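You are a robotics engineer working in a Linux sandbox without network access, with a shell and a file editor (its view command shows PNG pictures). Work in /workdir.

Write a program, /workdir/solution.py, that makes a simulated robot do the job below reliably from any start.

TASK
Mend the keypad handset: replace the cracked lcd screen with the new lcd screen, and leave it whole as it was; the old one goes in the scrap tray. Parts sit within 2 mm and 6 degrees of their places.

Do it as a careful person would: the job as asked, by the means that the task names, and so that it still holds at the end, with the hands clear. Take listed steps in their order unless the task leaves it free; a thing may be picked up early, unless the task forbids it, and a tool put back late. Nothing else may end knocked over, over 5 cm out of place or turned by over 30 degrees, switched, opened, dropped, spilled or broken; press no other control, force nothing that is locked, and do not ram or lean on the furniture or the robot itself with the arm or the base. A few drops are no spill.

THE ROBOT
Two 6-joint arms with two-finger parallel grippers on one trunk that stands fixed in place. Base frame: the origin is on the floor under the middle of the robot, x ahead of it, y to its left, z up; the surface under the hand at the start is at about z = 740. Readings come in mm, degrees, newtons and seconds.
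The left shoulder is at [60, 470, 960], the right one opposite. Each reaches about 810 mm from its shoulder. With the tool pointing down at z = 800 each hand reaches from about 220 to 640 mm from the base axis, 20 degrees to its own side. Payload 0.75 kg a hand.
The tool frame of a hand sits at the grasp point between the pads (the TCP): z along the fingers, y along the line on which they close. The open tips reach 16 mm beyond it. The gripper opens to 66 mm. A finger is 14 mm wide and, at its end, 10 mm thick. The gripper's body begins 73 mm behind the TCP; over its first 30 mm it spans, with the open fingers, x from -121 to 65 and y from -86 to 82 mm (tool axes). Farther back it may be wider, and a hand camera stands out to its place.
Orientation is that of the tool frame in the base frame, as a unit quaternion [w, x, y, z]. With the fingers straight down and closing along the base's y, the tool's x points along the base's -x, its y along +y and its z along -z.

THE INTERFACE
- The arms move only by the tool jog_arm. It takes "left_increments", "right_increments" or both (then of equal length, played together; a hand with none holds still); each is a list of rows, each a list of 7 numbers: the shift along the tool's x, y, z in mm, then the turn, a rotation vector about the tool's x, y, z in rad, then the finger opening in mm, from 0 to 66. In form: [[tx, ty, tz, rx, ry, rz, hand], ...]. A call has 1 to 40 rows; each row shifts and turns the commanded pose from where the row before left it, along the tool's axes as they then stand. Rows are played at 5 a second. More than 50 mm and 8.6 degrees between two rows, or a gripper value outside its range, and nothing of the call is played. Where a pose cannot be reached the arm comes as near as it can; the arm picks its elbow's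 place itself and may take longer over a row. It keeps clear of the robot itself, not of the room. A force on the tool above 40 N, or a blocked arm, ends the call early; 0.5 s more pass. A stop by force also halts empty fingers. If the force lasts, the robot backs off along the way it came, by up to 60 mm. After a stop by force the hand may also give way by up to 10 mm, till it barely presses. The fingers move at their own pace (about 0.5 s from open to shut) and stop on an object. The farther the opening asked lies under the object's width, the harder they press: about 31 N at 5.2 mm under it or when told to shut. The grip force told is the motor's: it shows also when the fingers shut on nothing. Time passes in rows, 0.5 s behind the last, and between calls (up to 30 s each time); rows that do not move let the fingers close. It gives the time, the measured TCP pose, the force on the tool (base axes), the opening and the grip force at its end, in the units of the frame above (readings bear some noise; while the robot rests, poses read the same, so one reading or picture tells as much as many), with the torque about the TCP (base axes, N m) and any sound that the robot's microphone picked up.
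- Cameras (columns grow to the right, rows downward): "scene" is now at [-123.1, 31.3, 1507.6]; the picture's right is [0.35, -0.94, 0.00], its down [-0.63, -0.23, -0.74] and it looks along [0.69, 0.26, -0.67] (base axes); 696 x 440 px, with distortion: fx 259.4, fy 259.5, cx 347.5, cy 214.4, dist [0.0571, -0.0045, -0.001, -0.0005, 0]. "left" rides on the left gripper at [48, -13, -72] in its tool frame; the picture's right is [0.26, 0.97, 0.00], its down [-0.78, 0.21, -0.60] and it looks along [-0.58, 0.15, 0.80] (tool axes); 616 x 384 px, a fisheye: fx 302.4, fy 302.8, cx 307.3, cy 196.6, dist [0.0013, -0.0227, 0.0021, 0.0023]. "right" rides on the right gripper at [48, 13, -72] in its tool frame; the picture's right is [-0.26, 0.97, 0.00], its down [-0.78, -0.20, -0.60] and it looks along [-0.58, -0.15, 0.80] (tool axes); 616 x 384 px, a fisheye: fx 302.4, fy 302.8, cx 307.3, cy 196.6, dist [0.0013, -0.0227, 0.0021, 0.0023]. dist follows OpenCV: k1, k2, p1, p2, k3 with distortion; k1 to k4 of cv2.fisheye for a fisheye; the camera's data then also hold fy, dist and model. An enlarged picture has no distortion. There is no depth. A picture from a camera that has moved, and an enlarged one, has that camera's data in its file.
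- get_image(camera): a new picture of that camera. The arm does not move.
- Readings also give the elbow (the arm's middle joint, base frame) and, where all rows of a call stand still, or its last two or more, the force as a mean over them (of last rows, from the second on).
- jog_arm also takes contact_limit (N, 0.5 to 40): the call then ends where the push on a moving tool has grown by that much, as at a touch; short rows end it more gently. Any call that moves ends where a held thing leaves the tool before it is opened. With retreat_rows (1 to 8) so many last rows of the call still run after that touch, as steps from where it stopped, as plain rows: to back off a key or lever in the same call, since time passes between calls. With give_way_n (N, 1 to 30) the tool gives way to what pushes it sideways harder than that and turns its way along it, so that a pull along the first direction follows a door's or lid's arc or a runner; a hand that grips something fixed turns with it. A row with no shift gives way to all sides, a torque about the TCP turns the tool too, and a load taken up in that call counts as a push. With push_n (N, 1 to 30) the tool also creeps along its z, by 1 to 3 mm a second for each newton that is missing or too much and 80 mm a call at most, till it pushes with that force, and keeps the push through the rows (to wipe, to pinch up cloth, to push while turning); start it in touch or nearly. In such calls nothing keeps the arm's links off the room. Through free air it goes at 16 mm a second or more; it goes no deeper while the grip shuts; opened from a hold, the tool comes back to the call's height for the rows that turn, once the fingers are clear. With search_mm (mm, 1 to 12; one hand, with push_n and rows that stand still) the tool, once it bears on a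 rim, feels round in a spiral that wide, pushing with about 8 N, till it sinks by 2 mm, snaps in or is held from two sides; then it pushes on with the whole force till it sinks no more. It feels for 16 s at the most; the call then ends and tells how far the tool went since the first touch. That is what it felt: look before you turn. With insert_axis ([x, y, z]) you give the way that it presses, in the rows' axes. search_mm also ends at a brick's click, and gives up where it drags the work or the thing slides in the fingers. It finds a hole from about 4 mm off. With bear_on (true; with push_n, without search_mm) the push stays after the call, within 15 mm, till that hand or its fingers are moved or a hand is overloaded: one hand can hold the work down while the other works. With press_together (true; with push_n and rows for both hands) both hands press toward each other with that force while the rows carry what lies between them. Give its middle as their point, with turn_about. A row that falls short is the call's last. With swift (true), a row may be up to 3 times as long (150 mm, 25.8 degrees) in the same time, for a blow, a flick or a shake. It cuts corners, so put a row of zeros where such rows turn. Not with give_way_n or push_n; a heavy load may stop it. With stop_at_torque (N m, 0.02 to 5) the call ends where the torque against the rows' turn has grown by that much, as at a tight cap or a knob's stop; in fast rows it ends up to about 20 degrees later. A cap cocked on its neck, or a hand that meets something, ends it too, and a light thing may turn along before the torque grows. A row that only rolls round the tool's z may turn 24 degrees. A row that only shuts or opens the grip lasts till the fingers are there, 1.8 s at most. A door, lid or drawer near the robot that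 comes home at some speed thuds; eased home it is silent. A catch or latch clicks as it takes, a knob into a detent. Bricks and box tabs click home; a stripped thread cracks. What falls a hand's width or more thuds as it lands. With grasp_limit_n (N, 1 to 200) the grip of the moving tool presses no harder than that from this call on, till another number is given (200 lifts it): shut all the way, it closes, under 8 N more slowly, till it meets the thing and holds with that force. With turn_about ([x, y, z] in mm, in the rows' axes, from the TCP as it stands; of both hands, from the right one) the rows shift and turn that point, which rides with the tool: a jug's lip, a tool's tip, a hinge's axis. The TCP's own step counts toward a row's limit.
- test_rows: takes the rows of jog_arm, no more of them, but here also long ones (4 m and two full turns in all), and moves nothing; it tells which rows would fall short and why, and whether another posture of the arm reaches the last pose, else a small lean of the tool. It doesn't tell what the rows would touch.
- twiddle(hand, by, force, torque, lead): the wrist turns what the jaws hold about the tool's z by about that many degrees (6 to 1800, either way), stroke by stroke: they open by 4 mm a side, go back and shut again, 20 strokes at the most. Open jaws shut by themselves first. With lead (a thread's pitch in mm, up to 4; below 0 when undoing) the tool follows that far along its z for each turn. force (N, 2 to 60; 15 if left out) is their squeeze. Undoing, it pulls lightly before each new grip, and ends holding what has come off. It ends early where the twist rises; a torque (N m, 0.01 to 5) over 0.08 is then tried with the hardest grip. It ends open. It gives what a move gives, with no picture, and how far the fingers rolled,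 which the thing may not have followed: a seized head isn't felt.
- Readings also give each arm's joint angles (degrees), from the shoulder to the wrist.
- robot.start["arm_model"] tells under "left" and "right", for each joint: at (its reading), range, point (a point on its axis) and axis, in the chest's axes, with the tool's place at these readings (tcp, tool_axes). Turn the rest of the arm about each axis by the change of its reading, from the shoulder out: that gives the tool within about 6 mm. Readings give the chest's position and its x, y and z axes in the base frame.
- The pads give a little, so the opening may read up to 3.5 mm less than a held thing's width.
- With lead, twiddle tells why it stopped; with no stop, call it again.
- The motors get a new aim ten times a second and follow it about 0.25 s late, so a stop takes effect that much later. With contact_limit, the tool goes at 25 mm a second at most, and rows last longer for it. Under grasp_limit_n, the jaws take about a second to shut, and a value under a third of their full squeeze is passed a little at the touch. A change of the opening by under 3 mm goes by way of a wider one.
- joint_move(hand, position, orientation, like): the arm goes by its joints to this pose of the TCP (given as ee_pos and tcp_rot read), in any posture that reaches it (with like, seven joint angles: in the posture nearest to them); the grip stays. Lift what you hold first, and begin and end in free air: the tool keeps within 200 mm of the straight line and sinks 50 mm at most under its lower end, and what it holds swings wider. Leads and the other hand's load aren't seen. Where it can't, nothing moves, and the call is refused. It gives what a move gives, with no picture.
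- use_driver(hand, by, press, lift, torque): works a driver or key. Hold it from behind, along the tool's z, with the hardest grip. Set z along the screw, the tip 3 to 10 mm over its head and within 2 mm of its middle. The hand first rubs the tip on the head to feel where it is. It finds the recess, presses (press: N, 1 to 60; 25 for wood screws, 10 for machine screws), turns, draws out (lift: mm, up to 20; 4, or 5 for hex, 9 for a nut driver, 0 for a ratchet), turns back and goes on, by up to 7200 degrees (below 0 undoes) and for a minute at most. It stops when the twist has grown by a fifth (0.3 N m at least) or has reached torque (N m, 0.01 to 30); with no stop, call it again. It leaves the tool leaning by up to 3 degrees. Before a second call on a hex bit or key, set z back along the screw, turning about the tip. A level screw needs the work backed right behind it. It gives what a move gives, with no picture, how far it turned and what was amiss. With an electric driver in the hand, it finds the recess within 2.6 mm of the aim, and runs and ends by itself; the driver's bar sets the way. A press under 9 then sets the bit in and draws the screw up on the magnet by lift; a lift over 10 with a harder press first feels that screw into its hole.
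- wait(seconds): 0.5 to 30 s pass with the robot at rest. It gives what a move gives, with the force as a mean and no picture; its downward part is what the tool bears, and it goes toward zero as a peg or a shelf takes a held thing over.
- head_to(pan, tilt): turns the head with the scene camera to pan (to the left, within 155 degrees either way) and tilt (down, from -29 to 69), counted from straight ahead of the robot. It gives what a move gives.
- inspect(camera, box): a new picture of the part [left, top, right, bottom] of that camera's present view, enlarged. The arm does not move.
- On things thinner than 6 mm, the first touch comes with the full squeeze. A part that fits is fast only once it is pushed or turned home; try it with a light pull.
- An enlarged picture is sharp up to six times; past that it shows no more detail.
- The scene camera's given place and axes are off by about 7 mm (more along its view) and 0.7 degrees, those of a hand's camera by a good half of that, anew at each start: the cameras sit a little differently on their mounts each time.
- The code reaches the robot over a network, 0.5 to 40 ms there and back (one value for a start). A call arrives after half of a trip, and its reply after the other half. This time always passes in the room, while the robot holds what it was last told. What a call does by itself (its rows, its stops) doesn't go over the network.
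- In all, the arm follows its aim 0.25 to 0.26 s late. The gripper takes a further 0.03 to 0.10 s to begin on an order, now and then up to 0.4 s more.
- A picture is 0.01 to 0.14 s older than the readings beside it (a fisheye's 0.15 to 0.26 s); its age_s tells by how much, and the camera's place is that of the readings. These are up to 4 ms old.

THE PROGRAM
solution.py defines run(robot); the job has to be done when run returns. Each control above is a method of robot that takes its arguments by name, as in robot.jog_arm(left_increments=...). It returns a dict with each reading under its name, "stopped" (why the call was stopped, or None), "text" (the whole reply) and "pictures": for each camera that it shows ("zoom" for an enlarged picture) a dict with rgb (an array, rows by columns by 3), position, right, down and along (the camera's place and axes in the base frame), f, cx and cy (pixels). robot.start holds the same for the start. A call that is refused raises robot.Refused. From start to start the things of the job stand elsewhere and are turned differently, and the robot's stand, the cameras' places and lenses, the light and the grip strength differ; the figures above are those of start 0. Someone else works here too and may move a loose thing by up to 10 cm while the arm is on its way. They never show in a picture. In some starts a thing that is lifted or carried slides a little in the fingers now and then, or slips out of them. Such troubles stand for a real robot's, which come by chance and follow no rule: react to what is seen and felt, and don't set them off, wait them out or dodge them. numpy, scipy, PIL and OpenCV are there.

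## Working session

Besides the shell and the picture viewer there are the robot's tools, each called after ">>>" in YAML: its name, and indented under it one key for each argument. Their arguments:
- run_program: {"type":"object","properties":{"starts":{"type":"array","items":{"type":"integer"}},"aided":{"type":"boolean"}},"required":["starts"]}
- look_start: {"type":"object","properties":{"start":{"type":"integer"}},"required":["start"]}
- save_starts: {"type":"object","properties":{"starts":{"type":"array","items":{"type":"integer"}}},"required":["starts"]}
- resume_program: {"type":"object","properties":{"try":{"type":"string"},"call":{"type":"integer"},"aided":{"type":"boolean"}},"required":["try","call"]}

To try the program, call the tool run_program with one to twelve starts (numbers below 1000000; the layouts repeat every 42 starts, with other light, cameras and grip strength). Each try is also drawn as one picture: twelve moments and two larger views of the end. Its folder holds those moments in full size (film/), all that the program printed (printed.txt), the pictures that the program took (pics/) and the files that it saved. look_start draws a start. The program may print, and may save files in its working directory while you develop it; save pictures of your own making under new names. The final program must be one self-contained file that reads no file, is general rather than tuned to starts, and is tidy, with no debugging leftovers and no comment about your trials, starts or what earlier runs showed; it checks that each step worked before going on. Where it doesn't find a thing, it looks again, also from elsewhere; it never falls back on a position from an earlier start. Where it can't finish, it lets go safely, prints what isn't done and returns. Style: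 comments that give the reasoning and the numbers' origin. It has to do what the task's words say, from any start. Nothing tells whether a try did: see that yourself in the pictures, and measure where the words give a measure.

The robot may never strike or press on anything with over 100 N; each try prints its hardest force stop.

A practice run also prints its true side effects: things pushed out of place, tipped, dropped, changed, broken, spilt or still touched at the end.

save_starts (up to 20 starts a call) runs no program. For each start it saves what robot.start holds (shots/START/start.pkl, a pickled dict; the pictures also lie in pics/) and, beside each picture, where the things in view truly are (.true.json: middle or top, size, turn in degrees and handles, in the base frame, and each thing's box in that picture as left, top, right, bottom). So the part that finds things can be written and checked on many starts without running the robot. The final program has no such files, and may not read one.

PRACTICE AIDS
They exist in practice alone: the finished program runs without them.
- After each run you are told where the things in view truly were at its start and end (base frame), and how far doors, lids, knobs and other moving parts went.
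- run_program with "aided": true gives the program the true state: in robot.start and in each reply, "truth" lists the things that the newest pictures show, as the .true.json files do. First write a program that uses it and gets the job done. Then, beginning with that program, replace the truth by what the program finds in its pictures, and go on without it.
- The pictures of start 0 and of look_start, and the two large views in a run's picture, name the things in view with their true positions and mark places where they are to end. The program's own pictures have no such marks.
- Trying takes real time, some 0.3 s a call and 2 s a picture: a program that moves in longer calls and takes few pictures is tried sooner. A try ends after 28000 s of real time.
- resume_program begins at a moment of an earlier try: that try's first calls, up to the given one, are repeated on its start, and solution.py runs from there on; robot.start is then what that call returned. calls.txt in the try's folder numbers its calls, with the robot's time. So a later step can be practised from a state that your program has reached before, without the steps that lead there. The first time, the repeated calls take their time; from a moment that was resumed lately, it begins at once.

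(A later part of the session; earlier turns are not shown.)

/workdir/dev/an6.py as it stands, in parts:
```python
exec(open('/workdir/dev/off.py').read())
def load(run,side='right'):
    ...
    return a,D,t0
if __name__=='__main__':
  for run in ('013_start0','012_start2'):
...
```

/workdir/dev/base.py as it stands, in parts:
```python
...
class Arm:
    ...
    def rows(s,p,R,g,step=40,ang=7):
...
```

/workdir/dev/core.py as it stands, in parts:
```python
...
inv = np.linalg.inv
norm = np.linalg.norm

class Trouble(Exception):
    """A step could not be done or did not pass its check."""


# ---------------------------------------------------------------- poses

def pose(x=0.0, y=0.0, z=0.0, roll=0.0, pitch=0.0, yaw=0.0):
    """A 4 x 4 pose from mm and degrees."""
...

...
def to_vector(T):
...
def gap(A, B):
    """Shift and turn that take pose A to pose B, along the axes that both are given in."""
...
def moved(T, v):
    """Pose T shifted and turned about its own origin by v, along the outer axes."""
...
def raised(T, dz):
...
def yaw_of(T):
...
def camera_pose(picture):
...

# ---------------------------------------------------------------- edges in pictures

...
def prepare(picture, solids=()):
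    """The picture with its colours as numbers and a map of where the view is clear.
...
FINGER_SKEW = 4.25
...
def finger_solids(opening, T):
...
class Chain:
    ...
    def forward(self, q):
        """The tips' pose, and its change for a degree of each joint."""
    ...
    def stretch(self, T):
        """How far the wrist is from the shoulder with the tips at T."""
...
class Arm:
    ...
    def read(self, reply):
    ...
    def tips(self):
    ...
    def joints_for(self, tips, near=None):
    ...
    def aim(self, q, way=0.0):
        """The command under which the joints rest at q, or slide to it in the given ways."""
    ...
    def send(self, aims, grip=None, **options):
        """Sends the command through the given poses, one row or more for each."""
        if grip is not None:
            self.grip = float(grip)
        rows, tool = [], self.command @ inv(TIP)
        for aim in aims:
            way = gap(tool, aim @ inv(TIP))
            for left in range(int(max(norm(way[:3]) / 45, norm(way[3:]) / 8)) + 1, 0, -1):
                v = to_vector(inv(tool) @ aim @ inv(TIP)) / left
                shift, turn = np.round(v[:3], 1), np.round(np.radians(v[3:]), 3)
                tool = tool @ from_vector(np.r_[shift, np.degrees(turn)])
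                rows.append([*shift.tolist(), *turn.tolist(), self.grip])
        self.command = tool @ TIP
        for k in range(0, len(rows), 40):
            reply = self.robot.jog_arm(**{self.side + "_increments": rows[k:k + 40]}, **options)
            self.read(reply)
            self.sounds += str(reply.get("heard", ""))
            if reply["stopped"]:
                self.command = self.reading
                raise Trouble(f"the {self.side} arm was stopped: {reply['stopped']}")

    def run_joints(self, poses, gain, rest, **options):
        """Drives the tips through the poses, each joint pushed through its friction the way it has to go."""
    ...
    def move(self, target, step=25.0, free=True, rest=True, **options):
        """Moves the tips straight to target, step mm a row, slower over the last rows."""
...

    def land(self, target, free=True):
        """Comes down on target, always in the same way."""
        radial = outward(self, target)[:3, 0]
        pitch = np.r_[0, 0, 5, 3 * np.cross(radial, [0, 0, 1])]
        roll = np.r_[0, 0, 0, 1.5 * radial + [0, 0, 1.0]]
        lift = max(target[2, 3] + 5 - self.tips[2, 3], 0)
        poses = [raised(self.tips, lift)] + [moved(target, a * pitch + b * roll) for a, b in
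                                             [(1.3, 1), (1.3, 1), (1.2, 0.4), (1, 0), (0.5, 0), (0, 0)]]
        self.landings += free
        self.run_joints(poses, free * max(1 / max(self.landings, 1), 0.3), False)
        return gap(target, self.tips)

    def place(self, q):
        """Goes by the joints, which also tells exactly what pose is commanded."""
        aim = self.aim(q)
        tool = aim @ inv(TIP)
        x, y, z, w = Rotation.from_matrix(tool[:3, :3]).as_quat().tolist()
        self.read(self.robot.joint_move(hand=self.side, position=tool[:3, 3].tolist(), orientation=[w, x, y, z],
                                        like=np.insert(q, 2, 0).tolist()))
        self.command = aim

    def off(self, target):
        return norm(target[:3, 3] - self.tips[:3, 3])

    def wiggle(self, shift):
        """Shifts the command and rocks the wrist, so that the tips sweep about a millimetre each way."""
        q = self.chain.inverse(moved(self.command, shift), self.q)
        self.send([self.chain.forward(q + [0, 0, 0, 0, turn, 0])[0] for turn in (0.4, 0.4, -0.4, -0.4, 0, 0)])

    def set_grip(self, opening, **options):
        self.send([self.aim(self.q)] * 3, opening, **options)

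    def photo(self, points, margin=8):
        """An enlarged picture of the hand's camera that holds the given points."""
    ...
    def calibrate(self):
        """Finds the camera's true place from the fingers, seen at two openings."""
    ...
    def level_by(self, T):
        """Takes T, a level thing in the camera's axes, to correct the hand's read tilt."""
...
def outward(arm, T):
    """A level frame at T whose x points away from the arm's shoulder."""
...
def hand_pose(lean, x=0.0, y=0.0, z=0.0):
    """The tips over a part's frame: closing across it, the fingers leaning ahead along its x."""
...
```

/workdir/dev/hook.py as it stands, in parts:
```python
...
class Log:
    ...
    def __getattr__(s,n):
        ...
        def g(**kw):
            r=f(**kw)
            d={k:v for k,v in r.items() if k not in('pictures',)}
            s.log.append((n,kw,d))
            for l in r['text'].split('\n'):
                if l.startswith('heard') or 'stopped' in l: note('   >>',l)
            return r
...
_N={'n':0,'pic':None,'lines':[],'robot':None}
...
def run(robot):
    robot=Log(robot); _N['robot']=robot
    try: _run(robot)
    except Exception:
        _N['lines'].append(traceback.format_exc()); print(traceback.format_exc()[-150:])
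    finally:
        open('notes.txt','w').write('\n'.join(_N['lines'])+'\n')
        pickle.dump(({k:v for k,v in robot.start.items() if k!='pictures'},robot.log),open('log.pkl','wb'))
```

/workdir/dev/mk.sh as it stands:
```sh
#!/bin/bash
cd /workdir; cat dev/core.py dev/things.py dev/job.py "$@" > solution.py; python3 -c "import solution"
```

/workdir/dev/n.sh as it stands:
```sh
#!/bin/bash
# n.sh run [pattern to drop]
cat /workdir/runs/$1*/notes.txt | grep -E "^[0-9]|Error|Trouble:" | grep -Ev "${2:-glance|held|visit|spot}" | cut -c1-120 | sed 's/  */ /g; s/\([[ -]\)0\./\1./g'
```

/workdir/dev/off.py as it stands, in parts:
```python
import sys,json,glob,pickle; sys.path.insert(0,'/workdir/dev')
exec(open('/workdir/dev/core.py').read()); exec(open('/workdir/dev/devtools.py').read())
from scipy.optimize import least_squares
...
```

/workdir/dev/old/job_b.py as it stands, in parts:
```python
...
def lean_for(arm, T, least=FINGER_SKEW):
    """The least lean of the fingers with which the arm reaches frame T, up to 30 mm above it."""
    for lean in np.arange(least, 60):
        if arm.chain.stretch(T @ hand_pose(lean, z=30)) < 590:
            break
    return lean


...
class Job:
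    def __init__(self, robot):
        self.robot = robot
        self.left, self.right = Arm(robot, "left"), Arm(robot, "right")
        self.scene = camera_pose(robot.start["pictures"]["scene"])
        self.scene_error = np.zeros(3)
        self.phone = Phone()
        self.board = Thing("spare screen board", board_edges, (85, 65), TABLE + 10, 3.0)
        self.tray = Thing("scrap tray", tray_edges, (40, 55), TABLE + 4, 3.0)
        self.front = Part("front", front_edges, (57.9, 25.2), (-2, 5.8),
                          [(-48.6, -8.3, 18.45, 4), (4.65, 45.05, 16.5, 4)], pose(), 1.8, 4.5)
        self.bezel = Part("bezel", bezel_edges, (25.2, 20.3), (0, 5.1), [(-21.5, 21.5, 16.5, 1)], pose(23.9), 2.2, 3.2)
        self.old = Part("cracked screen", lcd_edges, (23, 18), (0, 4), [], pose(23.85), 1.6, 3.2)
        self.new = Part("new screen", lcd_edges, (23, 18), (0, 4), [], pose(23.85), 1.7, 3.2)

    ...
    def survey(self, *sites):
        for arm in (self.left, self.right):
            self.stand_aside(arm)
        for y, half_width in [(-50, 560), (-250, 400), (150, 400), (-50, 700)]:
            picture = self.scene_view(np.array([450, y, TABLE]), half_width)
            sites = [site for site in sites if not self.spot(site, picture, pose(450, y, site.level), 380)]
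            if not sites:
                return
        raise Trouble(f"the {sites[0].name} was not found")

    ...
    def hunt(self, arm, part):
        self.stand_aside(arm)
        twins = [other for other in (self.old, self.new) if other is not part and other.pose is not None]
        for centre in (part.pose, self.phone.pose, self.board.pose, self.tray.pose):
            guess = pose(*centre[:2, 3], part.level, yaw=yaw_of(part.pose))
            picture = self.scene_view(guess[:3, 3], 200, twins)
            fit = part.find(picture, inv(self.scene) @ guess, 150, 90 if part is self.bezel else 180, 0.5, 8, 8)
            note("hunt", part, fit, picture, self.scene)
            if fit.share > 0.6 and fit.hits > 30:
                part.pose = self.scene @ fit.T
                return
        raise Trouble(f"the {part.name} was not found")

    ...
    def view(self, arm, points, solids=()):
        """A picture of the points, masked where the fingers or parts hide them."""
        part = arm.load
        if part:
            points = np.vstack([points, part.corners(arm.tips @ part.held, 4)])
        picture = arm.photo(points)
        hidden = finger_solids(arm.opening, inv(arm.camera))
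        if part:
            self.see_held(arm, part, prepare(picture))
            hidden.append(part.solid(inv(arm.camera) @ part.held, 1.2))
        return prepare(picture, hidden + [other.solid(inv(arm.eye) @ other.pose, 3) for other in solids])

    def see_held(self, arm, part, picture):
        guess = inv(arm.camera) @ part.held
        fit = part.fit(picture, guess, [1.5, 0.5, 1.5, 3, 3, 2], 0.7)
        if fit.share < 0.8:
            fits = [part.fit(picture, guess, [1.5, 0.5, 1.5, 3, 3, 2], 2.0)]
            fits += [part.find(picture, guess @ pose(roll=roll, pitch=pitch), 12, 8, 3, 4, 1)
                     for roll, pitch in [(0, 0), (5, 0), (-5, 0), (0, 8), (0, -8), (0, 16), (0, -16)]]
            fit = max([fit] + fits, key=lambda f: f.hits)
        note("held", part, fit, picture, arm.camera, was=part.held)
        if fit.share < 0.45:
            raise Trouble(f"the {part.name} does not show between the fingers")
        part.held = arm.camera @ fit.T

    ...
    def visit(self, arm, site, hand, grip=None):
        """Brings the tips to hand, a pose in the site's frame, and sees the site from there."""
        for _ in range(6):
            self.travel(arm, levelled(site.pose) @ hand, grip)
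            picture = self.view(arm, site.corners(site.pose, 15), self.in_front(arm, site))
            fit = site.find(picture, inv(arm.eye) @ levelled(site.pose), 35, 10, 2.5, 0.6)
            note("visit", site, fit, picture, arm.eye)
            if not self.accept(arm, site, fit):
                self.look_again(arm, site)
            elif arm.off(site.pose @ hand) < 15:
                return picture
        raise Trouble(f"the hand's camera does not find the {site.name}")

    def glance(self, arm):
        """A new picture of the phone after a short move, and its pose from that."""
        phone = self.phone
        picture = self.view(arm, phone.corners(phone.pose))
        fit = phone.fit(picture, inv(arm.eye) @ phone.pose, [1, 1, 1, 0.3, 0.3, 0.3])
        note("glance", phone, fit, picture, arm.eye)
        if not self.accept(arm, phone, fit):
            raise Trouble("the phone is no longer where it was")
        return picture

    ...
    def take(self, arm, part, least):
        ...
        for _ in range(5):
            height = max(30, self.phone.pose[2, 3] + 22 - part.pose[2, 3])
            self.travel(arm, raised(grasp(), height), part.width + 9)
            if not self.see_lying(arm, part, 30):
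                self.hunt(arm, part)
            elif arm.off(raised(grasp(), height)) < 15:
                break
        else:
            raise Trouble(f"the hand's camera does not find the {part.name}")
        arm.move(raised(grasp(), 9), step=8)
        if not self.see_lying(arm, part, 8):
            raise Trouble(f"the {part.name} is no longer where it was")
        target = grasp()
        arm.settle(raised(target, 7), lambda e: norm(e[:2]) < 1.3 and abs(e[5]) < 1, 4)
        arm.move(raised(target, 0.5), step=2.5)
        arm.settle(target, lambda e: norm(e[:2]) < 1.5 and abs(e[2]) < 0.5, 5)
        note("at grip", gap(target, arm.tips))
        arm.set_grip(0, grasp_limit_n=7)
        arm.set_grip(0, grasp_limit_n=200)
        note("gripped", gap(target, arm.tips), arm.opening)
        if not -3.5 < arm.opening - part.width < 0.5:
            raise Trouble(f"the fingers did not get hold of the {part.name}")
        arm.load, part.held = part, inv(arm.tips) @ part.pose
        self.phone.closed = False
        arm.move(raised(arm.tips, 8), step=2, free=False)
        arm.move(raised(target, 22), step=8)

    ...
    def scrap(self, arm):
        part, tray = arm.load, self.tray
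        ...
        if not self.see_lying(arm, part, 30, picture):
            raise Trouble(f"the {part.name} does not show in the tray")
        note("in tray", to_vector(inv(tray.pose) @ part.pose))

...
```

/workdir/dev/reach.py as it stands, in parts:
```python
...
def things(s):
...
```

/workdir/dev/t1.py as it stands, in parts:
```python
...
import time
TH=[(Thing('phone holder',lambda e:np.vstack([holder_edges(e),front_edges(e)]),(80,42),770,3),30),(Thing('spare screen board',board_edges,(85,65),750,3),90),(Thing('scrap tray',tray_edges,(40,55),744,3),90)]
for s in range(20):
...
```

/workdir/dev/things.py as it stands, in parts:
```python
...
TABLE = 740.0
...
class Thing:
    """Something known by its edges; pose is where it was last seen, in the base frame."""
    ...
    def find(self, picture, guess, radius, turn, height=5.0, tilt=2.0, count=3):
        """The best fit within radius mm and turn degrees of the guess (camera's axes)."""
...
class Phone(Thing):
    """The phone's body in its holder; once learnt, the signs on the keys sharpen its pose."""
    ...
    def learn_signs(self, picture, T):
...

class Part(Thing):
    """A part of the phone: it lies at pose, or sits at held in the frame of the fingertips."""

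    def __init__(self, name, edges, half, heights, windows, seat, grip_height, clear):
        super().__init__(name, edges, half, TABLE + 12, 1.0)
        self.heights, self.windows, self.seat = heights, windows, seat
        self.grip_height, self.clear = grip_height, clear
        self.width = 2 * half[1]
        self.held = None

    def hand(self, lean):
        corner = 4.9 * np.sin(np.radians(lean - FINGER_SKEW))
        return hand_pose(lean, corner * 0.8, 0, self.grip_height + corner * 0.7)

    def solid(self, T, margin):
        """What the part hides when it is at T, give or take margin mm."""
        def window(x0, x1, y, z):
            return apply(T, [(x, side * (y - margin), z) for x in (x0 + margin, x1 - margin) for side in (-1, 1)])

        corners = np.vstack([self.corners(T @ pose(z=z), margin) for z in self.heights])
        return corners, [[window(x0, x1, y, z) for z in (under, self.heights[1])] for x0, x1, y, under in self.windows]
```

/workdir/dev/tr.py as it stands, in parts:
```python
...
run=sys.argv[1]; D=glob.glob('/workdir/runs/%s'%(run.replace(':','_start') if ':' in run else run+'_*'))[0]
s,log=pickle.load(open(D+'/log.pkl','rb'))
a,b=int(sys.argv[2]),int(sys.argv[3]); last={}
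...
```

```bash
cd /workdir && cp dev/core.py dev/old/core_c.py && cp dev/job.py dev/old/job_c.py && cp dev/things.py dev/old/things_c.py && python3 - <<'E'
s=open('dev/core.py').read()
a=s.index('    def land(self'); b=s.index('    def place(self')
s=s[:a]+'''    def land(self, target, free=True):
        """Comes down on target, always in the same way."""
        twist = np.r_[0, 0, 0, 1.5 * outward(self, target)[:3, 0] + [0, 0, 1.0]]
        poses = [raised(self.tips, max(target[2, 3] + 10 - self.tips[2, 3], 0))]
        poses += [moved(raised(target, height), share * twist) for height, share in
                  [(11.5, 1), (11.5, 1), (11, 0.4), (10, 0), (7.5, 0), (5, 0), (3.3, 0), (1.7, 0), (0, 0)]]
        self.landings += free
        self.run_joints(poses, free * max(1 / max(self.landings, 1), 0.3), False)
        return gap(target, self.tips)

    def land_within(self, target, sideways, height, tries):
        for _ in range(tries):
            error = self.land(target)
            note("land", error)
            if norm(error[:2]) < sideways and abs(error[2]) < height:
                return True
        return False

    def stir(self, target, depth):
        """Presses down as if to go depth mm farther, while the wrist spirals the tips round target."""
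        J = self.chain.forward(self.q)[1]
        step = np.linalg.solve(J, [0, 0, -depth, 0, 0, 0])
        step[3:5] = np.linalg.solve(J[:2, 3:5], gap(self.tips, target)[:2]).clip(-0.6, 0.6)
        way = np.sign(step) * [0, 1, 1, 0, 0, 0]
        spiral = np.r_[np.linspace(0.35, 0.65, 16) * np.exp(1j * np.pi / 4 * np.arange(16)), 0, 0]
        self.send([self.aim(self.q + step + [0, 0, 0, s.real, s.imag, 0], way) for s in spiral])

'''+s[b:]
a=s.index('    def wiggle(self'); b=s.index('    def set_grip(self')
s=s[:a]+s[b:]
s=s.replace('''            self.sounds += str(reply.get("heard", ""))
            if reply["stopped"]:
                self.command = self.reading
                raise Trouble(f"the {self.side} arm was stopped: {reply['stopped']}")''','''            self.sounds += str(reply.get("heard", ""))
            if reply["stopped"] or "out of reach" in reply["text"]:
                self.command = self.reading
                raise Trouble(f"the {self.side} arm was stopped: {reply['stopped'] or 'out of reach'}")''')
s=s.replace('''class Trouble(Exception):
    """A step could not be done or did not pass its check."""
''','''class Trouble(Exception):
    """A step could not be done or did not pass its check."""


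def note(*words, **things):
    pass
''')
open('dev/core.py','w').write(s)

s=open('dev/things.py').read()
a=s.index('class Part(Thing)'); b=s.index('    def solid(self')
s=s[:a]+'''class Part(Thing):
    """A part of the phone: it lies at pose, or sits at held in the frame of the fingertips."""

    def __init__(self, name, edges, half, heights, windows, seat, rest, grip_height, clear):
        super().__init__(name, edges, half, TABLE + 12, 1.0)
        self.heights, self.windows, self.seat, self.rest = heights, windows, seat, rest
        self.grip_height, self.clear = grip_height, clear
        self.width = 2 * half[1]
        self.held = self.taken = None
        self.site = self.place = None

    def lies_on(self, site, place):
        self.site, self.place, self.pose = site, place, site.pose @ place

    def hand(self, lean):
        corner = 4.9 * np.sin(np.radians(lean - FINGER_SKEW))
        return hand_pose(lean, corner * 0.8, 0, self.grip_height + corner * 0.7)

    def well_held(self):
        slide = gap(inv(self.taken), inv(self.held))
        return abs(slide[0]) < 12 and abs(slide[2]) < 1.6 and abs(slide[4]) < 8

'''+s[b:]
open('dev/things.py','w').write(s)
E
cat > dev/job.py <<'E'


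# ---------------------------------------------------------------- the job

def levelled(T):
    return pose(*T[:3, 3], yaw=yaw_of(T))


def tilt_of(T):
    return np.degrees(np.arccos(min(T[2, 2], 1.0)))


def lean_for(arm, T, least=FINGER_SKEW):
    """The least lean of the fingers with which the arm reaches frame T, up to 30 mm above it."""
    for lean in np.arange(least, 60):
        if arm.chain.stretch(T @ hand_pose(lean, z=30)) < min(550 + 1.4 * lean, 590):
            break
    return lean


class Job:
    def __init__(self, robot):
        self.robot = robot
        self.left, self.right = Arm(robot, "left"), Arm(robot, "right")
        self.arm = self.right
        self.scene = camera_pose(robot.start["pictures"]["scene"])
        self.scene_error = np.zeros(3)
        self.phone = Phone()
        self.board = Thing("spare screen board", board_edges, (85, 65), TABLE + 10, 3.0)
        self.tray = Thing("scrap tray", tray_edges, (40, 55), TABLE + 4, 3.0)
        self.front = Part("front", front_edges, (57.9, 25.2), (-2, 5.8),
                          [(-48.6, -8.3, 18.45, 4), (4.65, 45.05, 16.5, 4)], pose(), pose(2, -35, 4.9), 1.8, 5.0)
        self.bezel = Part("bezel", bezel_edges, (25.2, 20.3), (0, 5.1),
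                          [(-21.5, 21.5, 16.5, 1)], pose(23.9), pose(40, 28, -5), 2.2, 4.5)
        self.old = Part("cracked screen", lcd_edges, (23, 18), (0, 4), [], pose(23.85), None, 1.6, 4.0)
        self.new = Part("new screen", lcd_edges, (23, 18), (0, 4), [], pose(23.85), pose(-44, 28, 3), 1.7, 4.0)
        self.plan = [(self.park, self.front), (self.park, self.bezel), (self.scrap, self.old),
                     (self.seat, self.new), (self.seat, self.bezel), (self.seat, self.front)]

    @property
    def lean(self):
        """The lean with which the right hand reaches the screen's place; parts are taken with it."""
        return lean_for(self.right, levelled(self.phone.pose) @ self.new.seat)

    # ---- getting about

    def stand_aside(self, arm):
        if arm.tips[2, 3] < TABLE + 150:
            arm.move(raised(arm.tips, 60), step=15)
        aside = hand_pose(FINGER_SKEW, 300, 330 if arm is self.left else -330, TABLE + 240)
        arm.move(aside, step=40, free=False)
        arm.place(arm.joints_for(aside))

    def travel(self, target, grip=None):
        arm = self.arm
        if norm(gap(arm.tips, target)[:2]) > 20:
            lowest = 0.0
            if arm.load:
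                lowest = min(arm.load.corners(T @ arm.load.held)[:, 2].min() - T[2, 3] for T in (arm.tips, target))
            height = max(target[2, 3], self.phone.pose[2, 3] + 22 - lowest)
            if arm.tips[2, 3] < height - 4:
                arm.move(raised(arm.tips, height - arm.tips[2, 3]), step=12)
            if height > target[2, 3] + 4:
                arm.move(raised(target, height - target[2, 3]), grip=grip)
        arm.move(target, grip=grip)

    def use(self, arm):
        """Hands the work over to that arm; the other one makes room."""
        if arm is not self.arm:
            self.stand_aside(self.arm)
            self.arm = arm
        if not arm.calibrated:
            self.meet(self.phone if lean_for(arm, self.phone.pose) < 30 or arm is self.right else self.tray)

    # ---- looking with the scene camera

    def scene_view(self, spot, half_width, solids=()):
        way = spot - self.scene[:3, 3]
        self.robot.head_to(pan=float(np.degrees(np.arctan2(way[1], way[0]))),
                           tilt=float(min(np.degrees(np.arctan2(-way[2], norm(way[:2]))), 68)))
        lens = self.robot.start["pictures"]["scene"]
        half = np.array([1, 0.72]) * lens["f"] * half_width / norm(way)
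        middle = np.array([lens["cx"], lens["cy"]])
        picture = self.robot.inspect(camera="scene", box=[int(v) for v in (*(middle - half), *(middle + half))])
        picture = picture["pictures"]["zoom"]
        self.scene = moved(camera_pose(picture), self.scene_error)
        return prepare(picture, [part.solid(inv(self.scene) @ part.pose, 6) for part in solids])

    def spot(self, site, picture, x, y, radius):
        height = site.level if site.pose is None else site.pose[2, 3]
        fit = site.find(picture, inv(self.scene) @ pose(x, y, height), radius, 90, 0.5, 0.3)
        note("spot", site, fit, picture, self.scene)
        if fit.share < 0.45 or fit.hits < 16:
            return False
        site.pose = levelled(self.scene @ fit.T)
        return True

    def survey(self, *sites):
        self.stand_aside(self.arm)
        for y, half_width in [(-50, 560), (-250, 400), (150, 400), (-50, 700)]:
            picture = self.scene_view(np.array([450, y, TABLE]), half_width)
            sites = [site for site in sites if not self.spot(site, picture, 450, y, 380)]
            if not sites:
                return
        raise Trouble(f"the {sites[0].name} was not found")

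    def look_again(self, site):
        other = self.board if site is self.phone else self.phone
        if self.arm is self.right:
            over = pose(*other.pose[:2, 3], self.phone.pose[2, 3] + 28)
            self.travel(over @ hand_pose(lean_for(self.arm, over)))
            if self.spot(site, self.scene_view(site.pose[:3, 3], 300), *site.pose[:2, 3], 150):
                return
        self.survey(site)

    def hunt(self, part):
        self.stand_aside(self.arm)
        twins = [other for other in (self.old, self.new) if other is not part]
        for centre in (part.pose, self.phone.pose, self.board.pose, self.tray.pose):
            guess = pose(*centre[:2, 3], part.level + self.scene_error[2], yaw=yaw_of(part.pose))
            picture = self.scene_view(guess[:3, 3], 200, twins)
            fit = part.find(picture, inv(self.scene) @ guess, 150, 90 if part is self.bezel else 180, 0.5, 8, 8)
            note("hunt", part, fit, picture, self.scene)
            if fit.share > 0.6 and fit.hits > 30:
                part.pose, part.site = self.scene @ fit.T, None
                return
        raise Trouble(f"the {part.name} was not found")

    # ---- looking with a hand's camera

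    def view(self, points, solids=()):
        """A picture of the points, masked where the fingers or parts hide them."""
        arm, part = self.arm, self.arm.load
        if part:
            points = np.vstack([points, part.corners(arm.tips @ part.held, 4)])
        picture = arm.photo(points)
        hidden = finger_solids(arm.opening, inv(arm.camera))
        if part:
            self.see_held(prepare(picture))
            hidden.append(part.solid(inv(arm.camera) @ part.held, 1.2))
        return prepare(picture, hidden + [other.solid(inv(arm.eye) @ other.pose, 3) for other in solids])

    def see_held(self, picture):
        arm, part = self.arm, self.arm.load
        guess = inv(arm.camera) @ part.held
        fit = part.fit(picture, guess, [1.5, 0.5, 1.5, 3, 3, 2], 0.7)
        if fit.share < 0.75:
            fits = [part.fit(picture, guess, [1.5, 0.5, 1.5, 3, 3, 2], 2.0)]
            fits += [part.find(picture, guess @ pose(roll=roll, pitch=pitch), 12, 8, 3, 4, 1)
                     for roll, pitch in [(0, 0), (5, 0), (-5, 0), (0, 8), (0, -8), (0, 16), (0, -16)]]
            fit = max([fit] + fits, key=lambda f: f.hits)
        note("held", part, fit, picture, arm.camera, was=part.held)
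        if fit.share < 0.45:
            raise Trouble(f"the {part.name} does not show between the fingers")
        part.held = arm.camera @ fit.T

    def accept(self, site, fit):
        if fit.signs < 50 and (fit.hits < 12 or fit.share < 0.55) or fit.spread[:2].max() > 3.0:
            return False
        if site is self.phone:
            self.arm.level_by(fit.T)
        site.pose = self.arm.eye @ fit.T
        return True

    def meet(self, site):
        """A hand's first look, from high above, which shows how the hand is tilted."""
        arm = self.arm
        for attempt in range(3):
            if not arm.calibrated:
                arm.calibrate()
            above = levelled(site.pose) @ pose(-25 - 15 * attempt, 0, 90 + 20 * attempt)
            self.travel(above @ hand_pose(lean_for(arm, above)))
            picture = self.view(site.corners(site.pose, 50))
            fit = max((site.find(picture, inv(arm.eye) @ site.pose @ pose(z=z), 80, 20, 8, 3) for z in (0, -10, 10)),
                      key=lambda f: f.hits)
            note("meet", site, fit, picture, arm.eye)
            if arm.calibrated and self.accept(site, fit):
                arm.level_by(fit.T)
                site.pose = arm.eye @ fit.T
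                return
            self.survey(site)
        arm.calibrated = False
        raise Trouble(f"the {arm.side} hand's camera does not find its fingers and the {site.name}")

    def visit(self, site, hand, grip=None, height=2.5):
        """Brings the tips to hand, a pose in the site's frame, and sees the site from there."""
        arm = self.arm
        for _ in range(6):
            self.travel(levelled(site.pose) @ hand, grip)
            in_front = [self.front] if site is self.board and self.front.site is site else []
            for part in in_front:
                part.pose = site.pose @ part.place
            picture = self.view(site.corners(site.pose, 15), in_front)
            fit = site.find(picture, inv(arm.eye) @ levelled(site.pose), 35, 10, height, 0.6)
            note("visit", site, fit, picture, arm.eye)
            if not self.accept(site, fit):
                self.look_again(site)
            elif arm.off(site.pose @ hand) < 15:
                return picture
        raise Trouble(f"the hand's camera does not find the {site.name}")

    def glance(self):
        """A new picture of the phone after a short move, and its pose from that."""
        phone, arm = self.phone, self.arm
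        picture = self.view(phone.corners(phone.pose))
        fit = phone.fit(picture, inv(arm.eye) @ phone.pose, [1, 1, 1, 0.3, 0.3, 0.3])
        note("glance", phone, fit, picture, arm.eye)
        if not self.accept(phone, fit):
            raise Trouble("the phone is no longer where it was")
        return picture

    def see_lying(self, part, radius, picture=None):
        arm = self.arm
        picture = picture or self.view(part.corners(part.pose, radius))
        best = None
        trials = [(0, 0, 0)] + [(z, 0, 0) for z in (-6, 6, -12, 12, 18)]
        trials += [(z, roll, pitch) for z in (0, -8, 10) for roll, pitch in [(0, 15), (0, -15), (15, 0), (-15, 0)]]
        for z, roll, pitch in trials:
            guess = inv(arm.eye) @ raised(part.pose, z) @ pose(roll=roll, pitch=pitch)
            fit = part.find(picture, guess, radius, radius, 3, 4, 2)
            if best is None or fit.hits > best.hits:
                best = fit
            if best.share > 0.75 and best.hits > 40:
                break
        note("lying", part, best, picture, arm.eye, site=self.phone)
        if best.share < 0.6 or best.hits < 30:
            return False
        part.pose = arm.eye @ best.T
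        return True

    # ---- taking and letting go

    def grasp(self, part):
        frame = levelled(part.pose) if tilt_of(part.pose) < 5 else part.pose
        return frame @ part.hand(lean_for(self.arm, frame, FINGER_SKEW if part is self.old else self.lean))

    def locate(self, part):
        """Brings the open hand over the part and sees it there."""
        if part.site is self.phone:
            part.pose = self.phone.pose @ part.seat
            self.visit(self.phone, inv(self.phone.pose) @ raised(self.grasp(part), 30), part.width + 9)
            part.pose = self.phone.pose @ part.seat
            return
        followed = part.site is None
        for _ in range(5):
            if part.site and not followed:
                part.pose = part.site.pose @ part.place
            height = max(30, self.phone.pose[2, 3] + 22 - part.pose[2, 3])
            self.travel(raised(self.grasp(part), height), part.width + 9)
            if self.see_lying(part, 30 if part.site else 50):
                followed = True
                if self.arm.off(raised(self.grasp(part), height)) < 15:
                    return
            elif followed:
                self.hunt(part)
            else:
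                self.look_again(part.site)
                part.pose, followed = part.site.pose @ part.place, True
        raise Trouble(f"the hand's camera does not find the {part.name}")

    def take(self, part):
        arm, seated = self.arm, part.site is self.phone
        arm.move(raised(self.grasp(part), 18), step=8, rest=False)
        arm.land(raised(self.grasp(part), 8))
        if seated:
            self.glance()
            part.pose = self.phone.pose @ part.seat
        elif not self.see_lying(part, 8):
            raise Trouble(f"the {part.name} is no longer where it was")
        target = self.grasp(part)
        arm.land_within(raised(target, 7), 1.5, 1.0, 4)
        if not arm.land_within(target, 1.3, 0.6, 8):
            raise Trouble(f"the fingers do not get down beside the {part.name}")
        arm.set_grip(0, grasp_limit_n=7)
        arm.set_grip(0, grasp_limit_n=200)
        note("gripped", gap(target, arm.tips), arm.opening)
        part.held = part.taken = inv(arm.tips) @ part.pose
        if not arm.holds(part):
            raise Trouble(f"the fingers did not get hold of the {part.name}")
        arm.load, part.site = part, None
        self.phone.closed = False
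        arm.move(raised(arm.tips, 8), step=2, free=False)
        arm.move(raised(target, 22), step=8)

    def fetch(self, part):
        if self.arm.load is not part:
            self.use(self.right)
            self.locate(part)
            self.take(part)

    def let_go(self):
        arm, part = self.arm, self.arm.load
        part.pose, arm.load = arm.tips @ part.held, None
        arm.set_grip(part.width + 6)
        arm.move(raised(arm.tips, 8), step=2.5)
        arm.move(raised(arm.tips, 20), step=8)

    def set_down(self, target):
        arm = self.arm
        arm.move(raised(target, 24), step=8, rest=False)
        arm.land_within(raised(target, 14), 1.5, 1.0, 3)
        arm.land(target, free=False)
        note("set down", gap(target, arm.tips))
        self.let_go()

    # ---- the steps

    def park(self, part):
        self.fetch(part)
        self.visit(self.board, pose(*part.rest[:2, 3], 42) @ inv(part.held), height=0.5)
        self.set_down(levelled(self.board.pose) @ raised(part.rest, 0.5) @ inv(part.held))
        if not self.see_lying(part, 12):
            raise Trouble(f"the {part.name} does not show where it was put down")
        part.lies_on(self.board, inv(self.board.pose) @ part.pose)
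        note("parked", to_vector(part.place))

    def in_tray(self, part):
        corners = part.corners(inv(self.tray.pose) @ part.pose)
        note("in tray", to_vector(inv(self.tray.pose) @ part.pose))
        return np.all(np.abs(corners[:, :2]) < np.add(self.tray.half, 3)) and corners[:, 2].min() < 10

    def scrap(self, part):
        tray = self.tray
        if not self.arm.load:
            near = lean_for(self.left, levelled(part.pose)) < max(17, lean_for(self.right, levelled(part.pose)))
            self.use(self.left if near else self.right)
            self.locate(part)
            if self.in_tray(part):
                return
            self.take(part)
        frame = outward(self.arm, tray.pose)
        hand = inv(levelled(tray.pose)) @ frame @ hand_pose(lean_for(self.arm, frame, 10))
        self.visit(tray, raised(hand, 55))
        corners = part.corners(hand @ part.held)
        self.set_down(levelled(tray.pose) @ moved(hand, [*-corners[:, :2].mean(axis=0), 3 - corners[:, 2].min()]))
        part.pose = pose(*part.pose[:2, 3], tray.pose[2, 3], yaw=yaw_of(part.pose))
        if not self.see_lying(part, 30, self.visit(tray, raised(hand, 55))) or not self.in_tray(part):
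            raise Trouble(f"the {part.name} does not show in the tray")

    def lower(self, part):
        """One go at bringing the held part down into its seat; tells whether it got there."""
        arm, phone = self.arm, self.phone
        target = phone.pose @ part.seat @ inv(part.held)
        arm.land_within(raised(target, part.clear), 0.8, 1.0, 3)
        self.glance()
        target = phone.pose @ part.seat @ inv(part.held)
        if not part.well_held():
            return False
        arm.land(raised(target, -0.5), free=False)
        note("down", gap(target, arm.tips), arm.force)
        for depth in (1.5, 2.5, 4.0):
            error = gap(target, arm.tips)
            if error[2] < 0.45 and (part is self.new or "snap" in arm.sounds) or norm(error[:2]) > 2:
                break
            arm.stir(target, depth)
            note("stirred", gap(target, arm.tips), arm.force)
        self.glance()
        at = to_vector(inv(phone.pose @ part.seat) @ arm.tips @ part.held)
        note("at", at)
        return at[2] < 0.6 and norm(at[:2]) < 1.2 and (part is self.new or "snap" in arm.sounds)

    def seat(self, part):
        self.fetch(part)
        arm, phone = self.arm, self.phone
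        self.visit(phone, raised(part.seat, 24) @ inv(part.held))
        arm.move(raised(phone.pose @ part.seat @ inv(part.held), part.clear + 12), step=8, rest=False)
        arm.land(raised(phone.pose @ part.seat @ inv(part.held), part.clear + 3))
        for _ in range(12):
            if not part.well_held():
                self.plan.insert(0, (self.park, part))
                raise Trouble(f"the {part.name} has slid in the fingers")
            arm.sounds = ""
            if self.lower(part):
                break
        else:
            raise Trouble(f"the {part.name} does not go into its seat")
        self.let_go()
        phone.closed = part is self.front
        self.see_lying(part, 8, self.glance())
        part.lies_on(phone, part.seat)

    def begin(self):
        right, phone, board = self.right, self.phone, self.board
        self.stand_aside(self.left)
        self.survey(phone, board, self.tray)
        spotted = phone.pose
        self.use(right)
        picture = self.visit(phone, raised(self.front.hand(self.lean), 30), 60)
        phone.learn_signs(picture, inv(right.eye) @ phone.pose)
        self.scene_error = (phone.pose[:3, 3] - spotted[:3, 3]).clip(-20, 20)
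        for site in (board, self.tray):
            site.pose = moved(site.pose, self.scene_error)
        for part in (self.front, self.bezel, self.old):
            part.lies_on(phone, part.seat)
        note("lean", self.lean, to_vector(right.twist), self.scene_error)
        self.new.lies_on(board, self.new.rest)
        self.locate(self.new)
        if self.new.site:
            board.pose = levelled(self.new.pose) @ inv(self.new.rest)

    def recover(self):
        arm, part = self.arm, self.arm.load
        if part and not arm.holds(part):
            T = arm.tips @ part.held
            part.pose, arm.load = pose(*T[:2, 3], part.level + self.scene_error[2], yaw=yaw_of(T)), None
        if not arm.load:
            arm.send([raised(arm.command, 6)] * 2, min(arm.opening + 8, 66))
        arm.send([raised(arm.command, height) for height in (8, 20, 35, 35)])
        arm.place(arm.q)

    def mend(self):
        self.begin()
        troubles = 0
        while self.plan:
            step, part = self.plan[0]
            note("=====", step.__name__, part.name)
            try:
                step(part)
                self.plan.pop(0)
            except Trouble as trouble:
                note("TROUBLE", trouble)
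                troubles += 1
                if troubles > 5:
                    raise
                self.recover()
        self.stand_aside(self.arm)


def run(robot):
    Job(robot).mend()
E
python3 - <<'E'
s=open('/workdir/dev/core.py').read()
s=s.replace('''    def set_grip(self''','''    def holds(self, part):
        return -3.5 < self.opening - part.width < 0.5

    def set_grip(self''')
s=s.replace('''        self.read(self.robot.joint_move(hand=self.side, position=tool[:3, 3].tolist(), orientation=[w, x, y, z],
                                        like=np.insert(q, 2, 0).tolist()))
        self.command = aim
''','''        try:
            self.read(self.robot.joint_move(hand=self.side, position=tool[:3, 3].tolist(), orientation=[w, x, y, z],
                                            like=np.insert(q, 2, 0).tolist()))
            self.command = aim
        except self.robot.Refused:
            note("refused")
            pass
''')
open('/workdir/dev/core.py','w').write(s)
s=open('/workdir/dev/hook.py').read()
s=s.replace("if l.startswith('heard') or 'stopped' in l: note('   >>',l)","if l.startswith('heard') or 'stopped' in l or 'out of reach' in l: note('   >>',l)")
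s=s.replace("        open('notes.txt','w')","""        L=_N['lines']; print('calls',len(robot.log),'downs',sum(' down [' in l and 'set' not in l for l in L),'stirs',sum('stirred' in l for l in L),'lands',sum(' land ' in l for l in L),[l[:90] for l in L if 'TROUBLE' in l])
        open('notes.txt','w')""")
open('/workdir/dev/hook.py','w').write(s)
E
dev/mk.sh dev/hook.py
```

```text
(no output)
```

>>> run_program:
  starts: [0,1]
  aided: true

```text
start 0: the program ran to its end; ended at 315 s after 160 calls; force stops 0; side effects: none; picture: runs/025_start0/film.png
truly, at the start (base frame, mm): new lcd screen middle [358.0, -122.0, 755.0], turned -104.0 degrees; keypad middle [387.0, 0.0, 774.0], turned -90.0 degrees; phone front middle [415.0, 0.0, 772.0], turned -90.0 degrees; cracked lcd screen middle [439.0, 0.0, 772.0], turned -90.0 degrees; scrap top [416.0, 205.0, 744.0], turned -59.0 degrees; spare screen board middle [394.0, -160.0, 750.0], turned -104.0 degrees; scrap tray middle [416.0, 205.0, 751.0], turned -59.0 degrees; phone holder middle [415.0, 0.0, 753.0], turned -90.0 degrees; keypad phone leaflet middle [668.0, 77.0, 873.0], turned -74.0 degrees; replacement screen middle [355.0, -483.0, 754.0], turned -90.0 degrees
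truly, at the end (base frame, mm): new lcd screen middle [358.0, -122.0, 755.0], turned -104.0 degrees; keypad phone middle [415.0, 0.0, 767.0], turned -90.0 degrees; keypad middle [387.0, 0.0, 774.0], turned -90.0 degrees; screen bezel middle [446.0, -139.0, 758.0], turned -104.0 degrees; phone front middle [388.0, -191.0, 757.0], turned -105.0 degrees; cracked lcd screen middle [446.0, -140.0, 759.0], turned -104.0 degrees; scrap top [416.0, 205.0, 744.0], turned -59.0 degrees; phone holder middle [415.0, 0.0, 753.0], turned -90.0 degrees; spare screen board middle [394.0, -159.0, 750.0], turned -104.0 degrees; scrap tray middle [416.0, 205.0, 751.0], turned -59.0 degrees; keypad phone leaflet middle [668.0, 77.0, 873.0], turned -74.0 degrees; replacement screen middle [355.0, -483.0, 754.0], turned -90.0 degrees; purple phone middle [355.0, -575.0, 757.0], turned -90.0 degrees; pressure plate middle [515.0, -483.0, 757.0], turned -90.0 degrees; phone board middle [435.0, -575.0, 746.0], turned -90.0 degrees; foam pad middle [515.0, -575.0, 755.0], turned -90.0 degrees
 in take
    raise Trouble(f"the fingers did not get hold of the {part.name}")
<run_path>.Trouble: the fingers did not get hold of the cracked screen

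calls 160 downs 0 stirs 0 lands 41 ['88   TROUBLE the fingers did not get hold of the cracked screen', '102   TROUBLE the fingers did not get hold of the cracked screen', '118   TROUBLE the fingers did not get hold of the cracked screen', '131   TROUBLE the fingers did not get hold of the cracked screen', '148   TROUBLE the fingers did not get hold of the cracked screen', '160   TROUBLE the fingers did not get hold of the cracked screen']

start 1: the program ran to its end; ended at 392 s after 192 calls; force stops 0; side effects: none; picture: runs/025_start1/film.png
truly, at the start (base frame, mm): new lcd screen middle [429.0, -179.0, 755.0], turned -99.0 degrees; keypad middle [437.0, -50.0, 774.0], turned -90.0 degrees; phone front middle [465.0, -50.0, 772.0], turned -90.0 degrees; cracked lcd screen middle [489.0, -50.0, 772.0], turned -90.0 degrees; scrap top [496.0, 109.0, 744.0], turned -61.0 degrees; spare screen board middle [468.0, -214.0, 750.0], turned -99.0 degrees; phone holder middle [465.0, -50.0, 753.0], turned -90.0 degrees; scrap tray middle [496.0, 109.0, 751.0], turned -61.0 degrees; replacement screen middle [405.0, -533.0, 754.0], turned -90.0 degrees
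truly, at the end (base frame, mm): new lcd screen middle [489.0, -50.0, 772.0], turned -90.0 degrees; keypad phone middle [465.0, -50.0, 767.0], turned -90.0 degrees; keypad middle [437.0, -50.0, 774.0], turned -90.0 degrees; screen bezel middle [489.0, -50.0, 773.0], turned -90.0 degrees; phone front middle [465.0, -50.0, 772.0], turned -90.0 degrees; cracked lcd screen middle [501.0, 116.0, 746.0], turned -37.0 degrees; scrap top [496.0, 109.0, 744.0], turned -61.0 degrees; spare screen board middle [468.0, -214.0, 750.0], turned -99.0 degrees; replacement screen middle [405.0, -533.0, 754.0], turned -90.0 degrees; folded blue t-shirt middle [505.0, 546.0, 769.0], turned -89.0 degrees; folded blue t-shirt middle [511.0, 538.0, 749.0], turned -91.0 degrees; scrap tray middle [496.0, 109.0, 751.0], turned -61.0 degrees; purple phone middle [405.0, -625.0, 757.0], turned -90.0 degrees; pressure plate middle [565.0, -533.0, 757.0], turned -90.0 degrees; phone holder middle [465.0, -50.0, 753.0], turned -90.0 degrees; phone board middle [485.0, -625.0, 746.0], turned -90.0 degrees
calls 192 downs 5 stirs 5 lands 35 ['79   TROUBLE the right arm was stopped: out of reach']
```

```bash
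cd /workdir && dev/n.sh 025_start0 "spot|glance" | sed -n '1,75p' | grep -v " land " ; python3 dev/tr.py 025:0 40 75 bezel cracked | cut -c1-150
```

```text
12 k2 meet phone holder 119/130+0 [414.88 11.52 772.68 1.63 -1.89 .40]
14 k3 visit phone holder 106/133+0 [411.64 10.01 771.97 -.07 .20 .56]
14 lean 18.25 [.00 .00 .00 1.47 1.69 -.49] [8.89 13.77 2.33]
16 k4 lying new screen 61/61+0 [-61.10 -119.07 -17.93 .69 .63 -13.51]
16 ===== park front
19 k5 visit phone holder 107/135+136 [411.61 9.99 771.82 .01 .07 .73]
31 gripped [-.74 1.60 .38 .32 .19 .18] 49.6
32 >> heard: pop
33 >> heard: pop
36 k7 held front 78/92+0 [-.21 1.38 1.81 -.04 -.45 .28]
36 k7 visit spare screen board 19/31+0 [389.61 -146.11 751.03 .13 -.06 -12.97]
39 set down [.80 .94 1.10 .13 -.05 -.21]
43 k8 lying front 79/92+0 [-30.46 -188.71 -14.26 .70 .59 -14.22]
43 parked [1.00 -35.02 4.90 .49 .71 -.54]
43 ===== park bezel
46 k9 visit phone holder 58/69+127 [412.16 9.36 771.75 .17 -.58 .80]
57 >> heard: snap
57 gripped [-1.35 .79 1.06 -.03 .38 .03] 39.5
58 >> heard: pop
61 k11 held bezel 55/67+0 [-4.53 .74 2.13 3.45 -1.38 .36]
61 k11 visit spare screen board 16/22+0 [390.32 -148.86 751.02 .09 -.03 -12.89]
64 set down [2.79 2.71 10.64 .03 -.64 .22]
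68 k12 lying bezel 54/67+0 [28.05 -137.47 -13.09 -.20 1.29 -14.16]
68 parked [44.95 31.45 6.65 -.44 1.27 -.41]
68 ===== scrap cracked screen
77 k13 meet phone holder 80/80+0 [412.01 -3.58 770.91 -1.59 1.44 -.42]
79 k14 visit phone holder 68/68+115 [414.91 -.65 770.14 .00 .02 -.21]
79 in tray [-86.74 -196.96 23.79 -.00 .00 -30.35]
88 gripped [1.04 -.84 .22 -.21 -.28 -.04] .0
88 TROUBLE the fingers did not get hold of the cracked screen
91 ===== scrap cracked screen
93 k16 visit phone holder 68/68+115 [414.80 -.52 771.03 -.05 .29 -.31]
93 in tray [-86.63 -196.88 24.57 .00 .00 -30.33]
102 gripped [-1.21 1.24 -.20 .40 .11 .04] .0
102 TROUBLE the fingers did not get hold of the cracked screen
105 ===== scrap cracked screen
107 k18 visit phone holder 67/68+123 [414.47 -.41 770.99 .04 .34 -.33]
107 in tray [-86.89 -196.67 24.53 .00 .00 -30.31]
118 gripped [.25 -.64 .40 .03 -.14 -.16] .0
118 TROUBLE the fingers did not get hold of the cracked screen
121 ===== scrap cracked screen
123 k20 visit phone holder 67/67+111 [414.61 -.57 771.25 -.07 .48 -.29]
123 in tray [-86.74 -196.86 24.70 .00 -.00 -30.31]
40  cracked lcd  [439, 0, 772] y-90 t0 [770, 774]
46  screen bezel [439, 0, 772] y-90 t0 [770, 775]
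57 snap screen bezel [439, 0, 773] y-90 t1 [770, 775] | cracked lcd  [439, -1, 773] y-90 t4 [770, 776]
58 pop screen bezel [439, -1, 778] y-90 t1 [775, 781] | cracked lcd  [439, -2, 778] y-90 t4 [775, 782]
59  screen bezel [440, -2, 791] y-90 t1 [788, 794] | cracked lcd  [440, -3, 791] y-90 t4 [788, 795]
60  screen bezel [440, -138, 799] y-104 t1 [796, 802] | cracked lcd  [440, -139, 800] y-104 t4 [796, 803]
62  screen bezel [442, -142, 771] y-104 t4 [767, 776] | cracked lcd  [442, -143, 772] y-104 t1 [769, 775]
63  screen bezel [444, -141, 761] y-104 t4 [757, 765] | cracked lcd  [443, -142, 762] y-104 t1 [760, 764]
64  screen bezel [446, -139, 758] y-104 t4 [754, 762] | cracked lcd  [446, -141, 759] y-104 t0 [757, 761]
65  cracked lcd  [446, -140, 759] y-104 t0 [757, 761]
```

```bash
cd /workdir && dev/n.sh 025_start0 "spot" | awk '$1>=19 && $1<=36 || $1>=46 && $1<=61' ; python3 dev/see.py 025:0 3 0.62 6 10 11
```

```text
19 k5 visit phone holder 107/135+136 [411.61 9.99 771.82 .01 .07 .73]
22 k6 glance phone holder 115/133+135 [410.77 8.54 770.11 -.39 .20 .71]
23 land [-.81 1.54 1.29 .17 .11 -.00]
24 land [.81 1.54 2.39 .11 -.09 .02]
25 land [.95 .38 2.39 .25 -.12 -.00]
26 land [.08 -.62 -1.22 -.11 .06 .13]
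27 land [.98 .88 1.40 .27 -.21 -.08]
28 land [.25 .84 .69 .11 -.17 .19]
29 land [.75 .37 .60 .21 -.11 .09]
31 gripped [-.74 1.60 .38 .32 .19 .18] 49.6
32 >> heard: pop
33 >> heard: pop
36 k7 held front 78/92+0 [-.21 1.38 1.81 -.04 -.45 .28]
36 k7 visit spare screen board 19/31+0 [389.61 -146.11 751.03 .13 -.06 -12.97]
46 k9 visit phone holder 58/69+127 [412.16 9.36 771.75 .17 -.58 .80]
49 k10 glance phone holder 57/63+125 [411.00 8.76 770.96 -.18 .32 .84]
50 land [2.10 .37 2.29 .32 -.25 -.08]
51 land [-.64 .56 1.49 .31 -.09 -.02]
52 land [.66 .59 1.19 .15 -.09 -.02]
53 land [.13 -1.89 -1.61 -.23 .01 -.17]
54 land [1.20 .52 1.18 .04 -.20 .00]
55 land [-.66 .48 -.52 -.04 .07 .03]
57 >> heard: snap
57 gripped [-1.35 .79 1.06 -.03 .38 .03] 39.5
58 >> heard: pop
61 k11 held bezel 55/67+0 [-4.53 .74 2.13 3.45 -1.38 .36]
61 k11 visit spare screen board 16/22+0 [390.32 -148.86 751.02 .09 -.03 -12.89]
```

View /tmp/m.png

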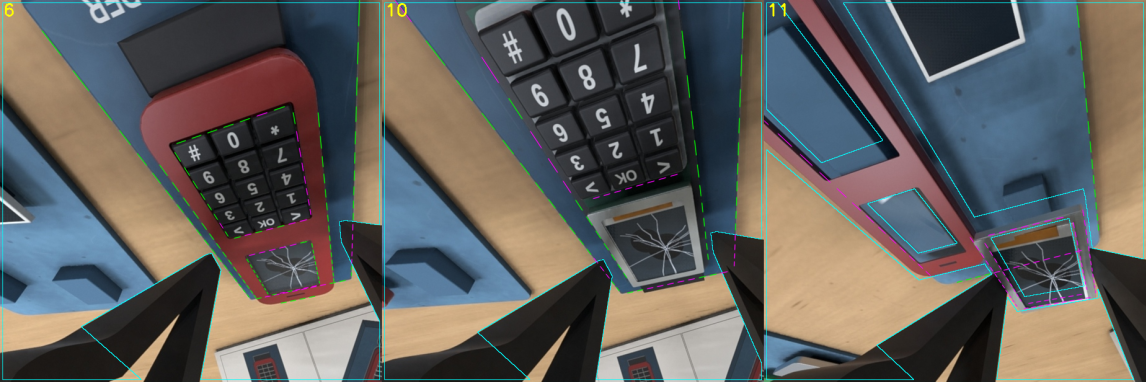

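```bash
cd /workdir && cat > dev/bl.py <<'E'
exec(open('/workdir/dev/off.py').read())
import matplotlib; matplotlib.use('Agg'); import matplotlib.pyplot as plt
def data(D):
    s,log=pickle.load(open(D+'/log.pkl','rb'))
    s['pictures']={'right':json.load(open(D+'/pics/000_right.json')),'left':json.load(open(D+'/pics/000_left.json'))}
    class W: start=s
    out={}
    for side in('right',):
        A=Arm(W,side); rows=[]
        for f in sorted(glob.glob(D+'/k*.pkl')):
            d=pickle.load(open(f,'rb')); c=d['call']
            if log[c-1][1].get('camera')!=side: continue
            fs=[x for x in d['fits'] if x[1]=='phone holder' and x[0] in('glance','visit')]
            if not fs: continue
            r=log[c-2][2]
            if side+'_force' not in r: continue
            A.read(r); T=fs[-1][2]
            _,J=A.chain.forward(A.q)
            F=np.array(r[side+'_force']);M=np.array(r[side+'_moment'])
            tcp=np.array(r[side+'_ee_pos']); M=M+np.cross((tcp-A.reading[:3,3])/1000,F)
            tau=(np.degrees(J[:3]).T/1000)@F+J[3:].T@M
            rows.append((A.reading@A.camera@T,A.reading.copy(),J,tau,c))
        if len(rows)<5: continue
        P=rows[0][0]; dq=[]
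        for S,R,J,tau,c in rows:
            true=P@inv(S)@R; dq.append(np.linalg.solve(J,gap(R,true)))
        dq=np.array(dq); out[side]=(dq-np.median(dq,0),np.array([r[3] for r in rows]))
    return out
if __name__=='__main__':
    fig,ax=plt.subplots(2,3,figsize=(13,7))
    for D in sys.argv[1:]:
        for side,(dq,tau) in data(D).items():
            for j in range(6): ax.flat[j].plot(tau[:,j],dq[:,j],'.',label=D[-10:]); ax.flat[j].set_ylim(-1,1); ax.flat[j].set_title(j)
    ax.flat[0].legend(fontsize=7); plt.tight_layout(); plt.savefig('/tmp/m.png',dpi=80)
E
python3 dev/bl.py runs/012* runs/013_start0 runs/019* runs/021* runs/025_start1 runs/025_start0
```

```text
Traceback (most recent call last):
  File "/workdir/dev/bl.py", line 2, in <module>
    import matplotlib; matplotlib.use('Agg'); import matplotlib.pyplot as plt
    ^^^^^^^^^^^^^^^^^
ModuleNotFoundError: No module named 'matplotlib'
```

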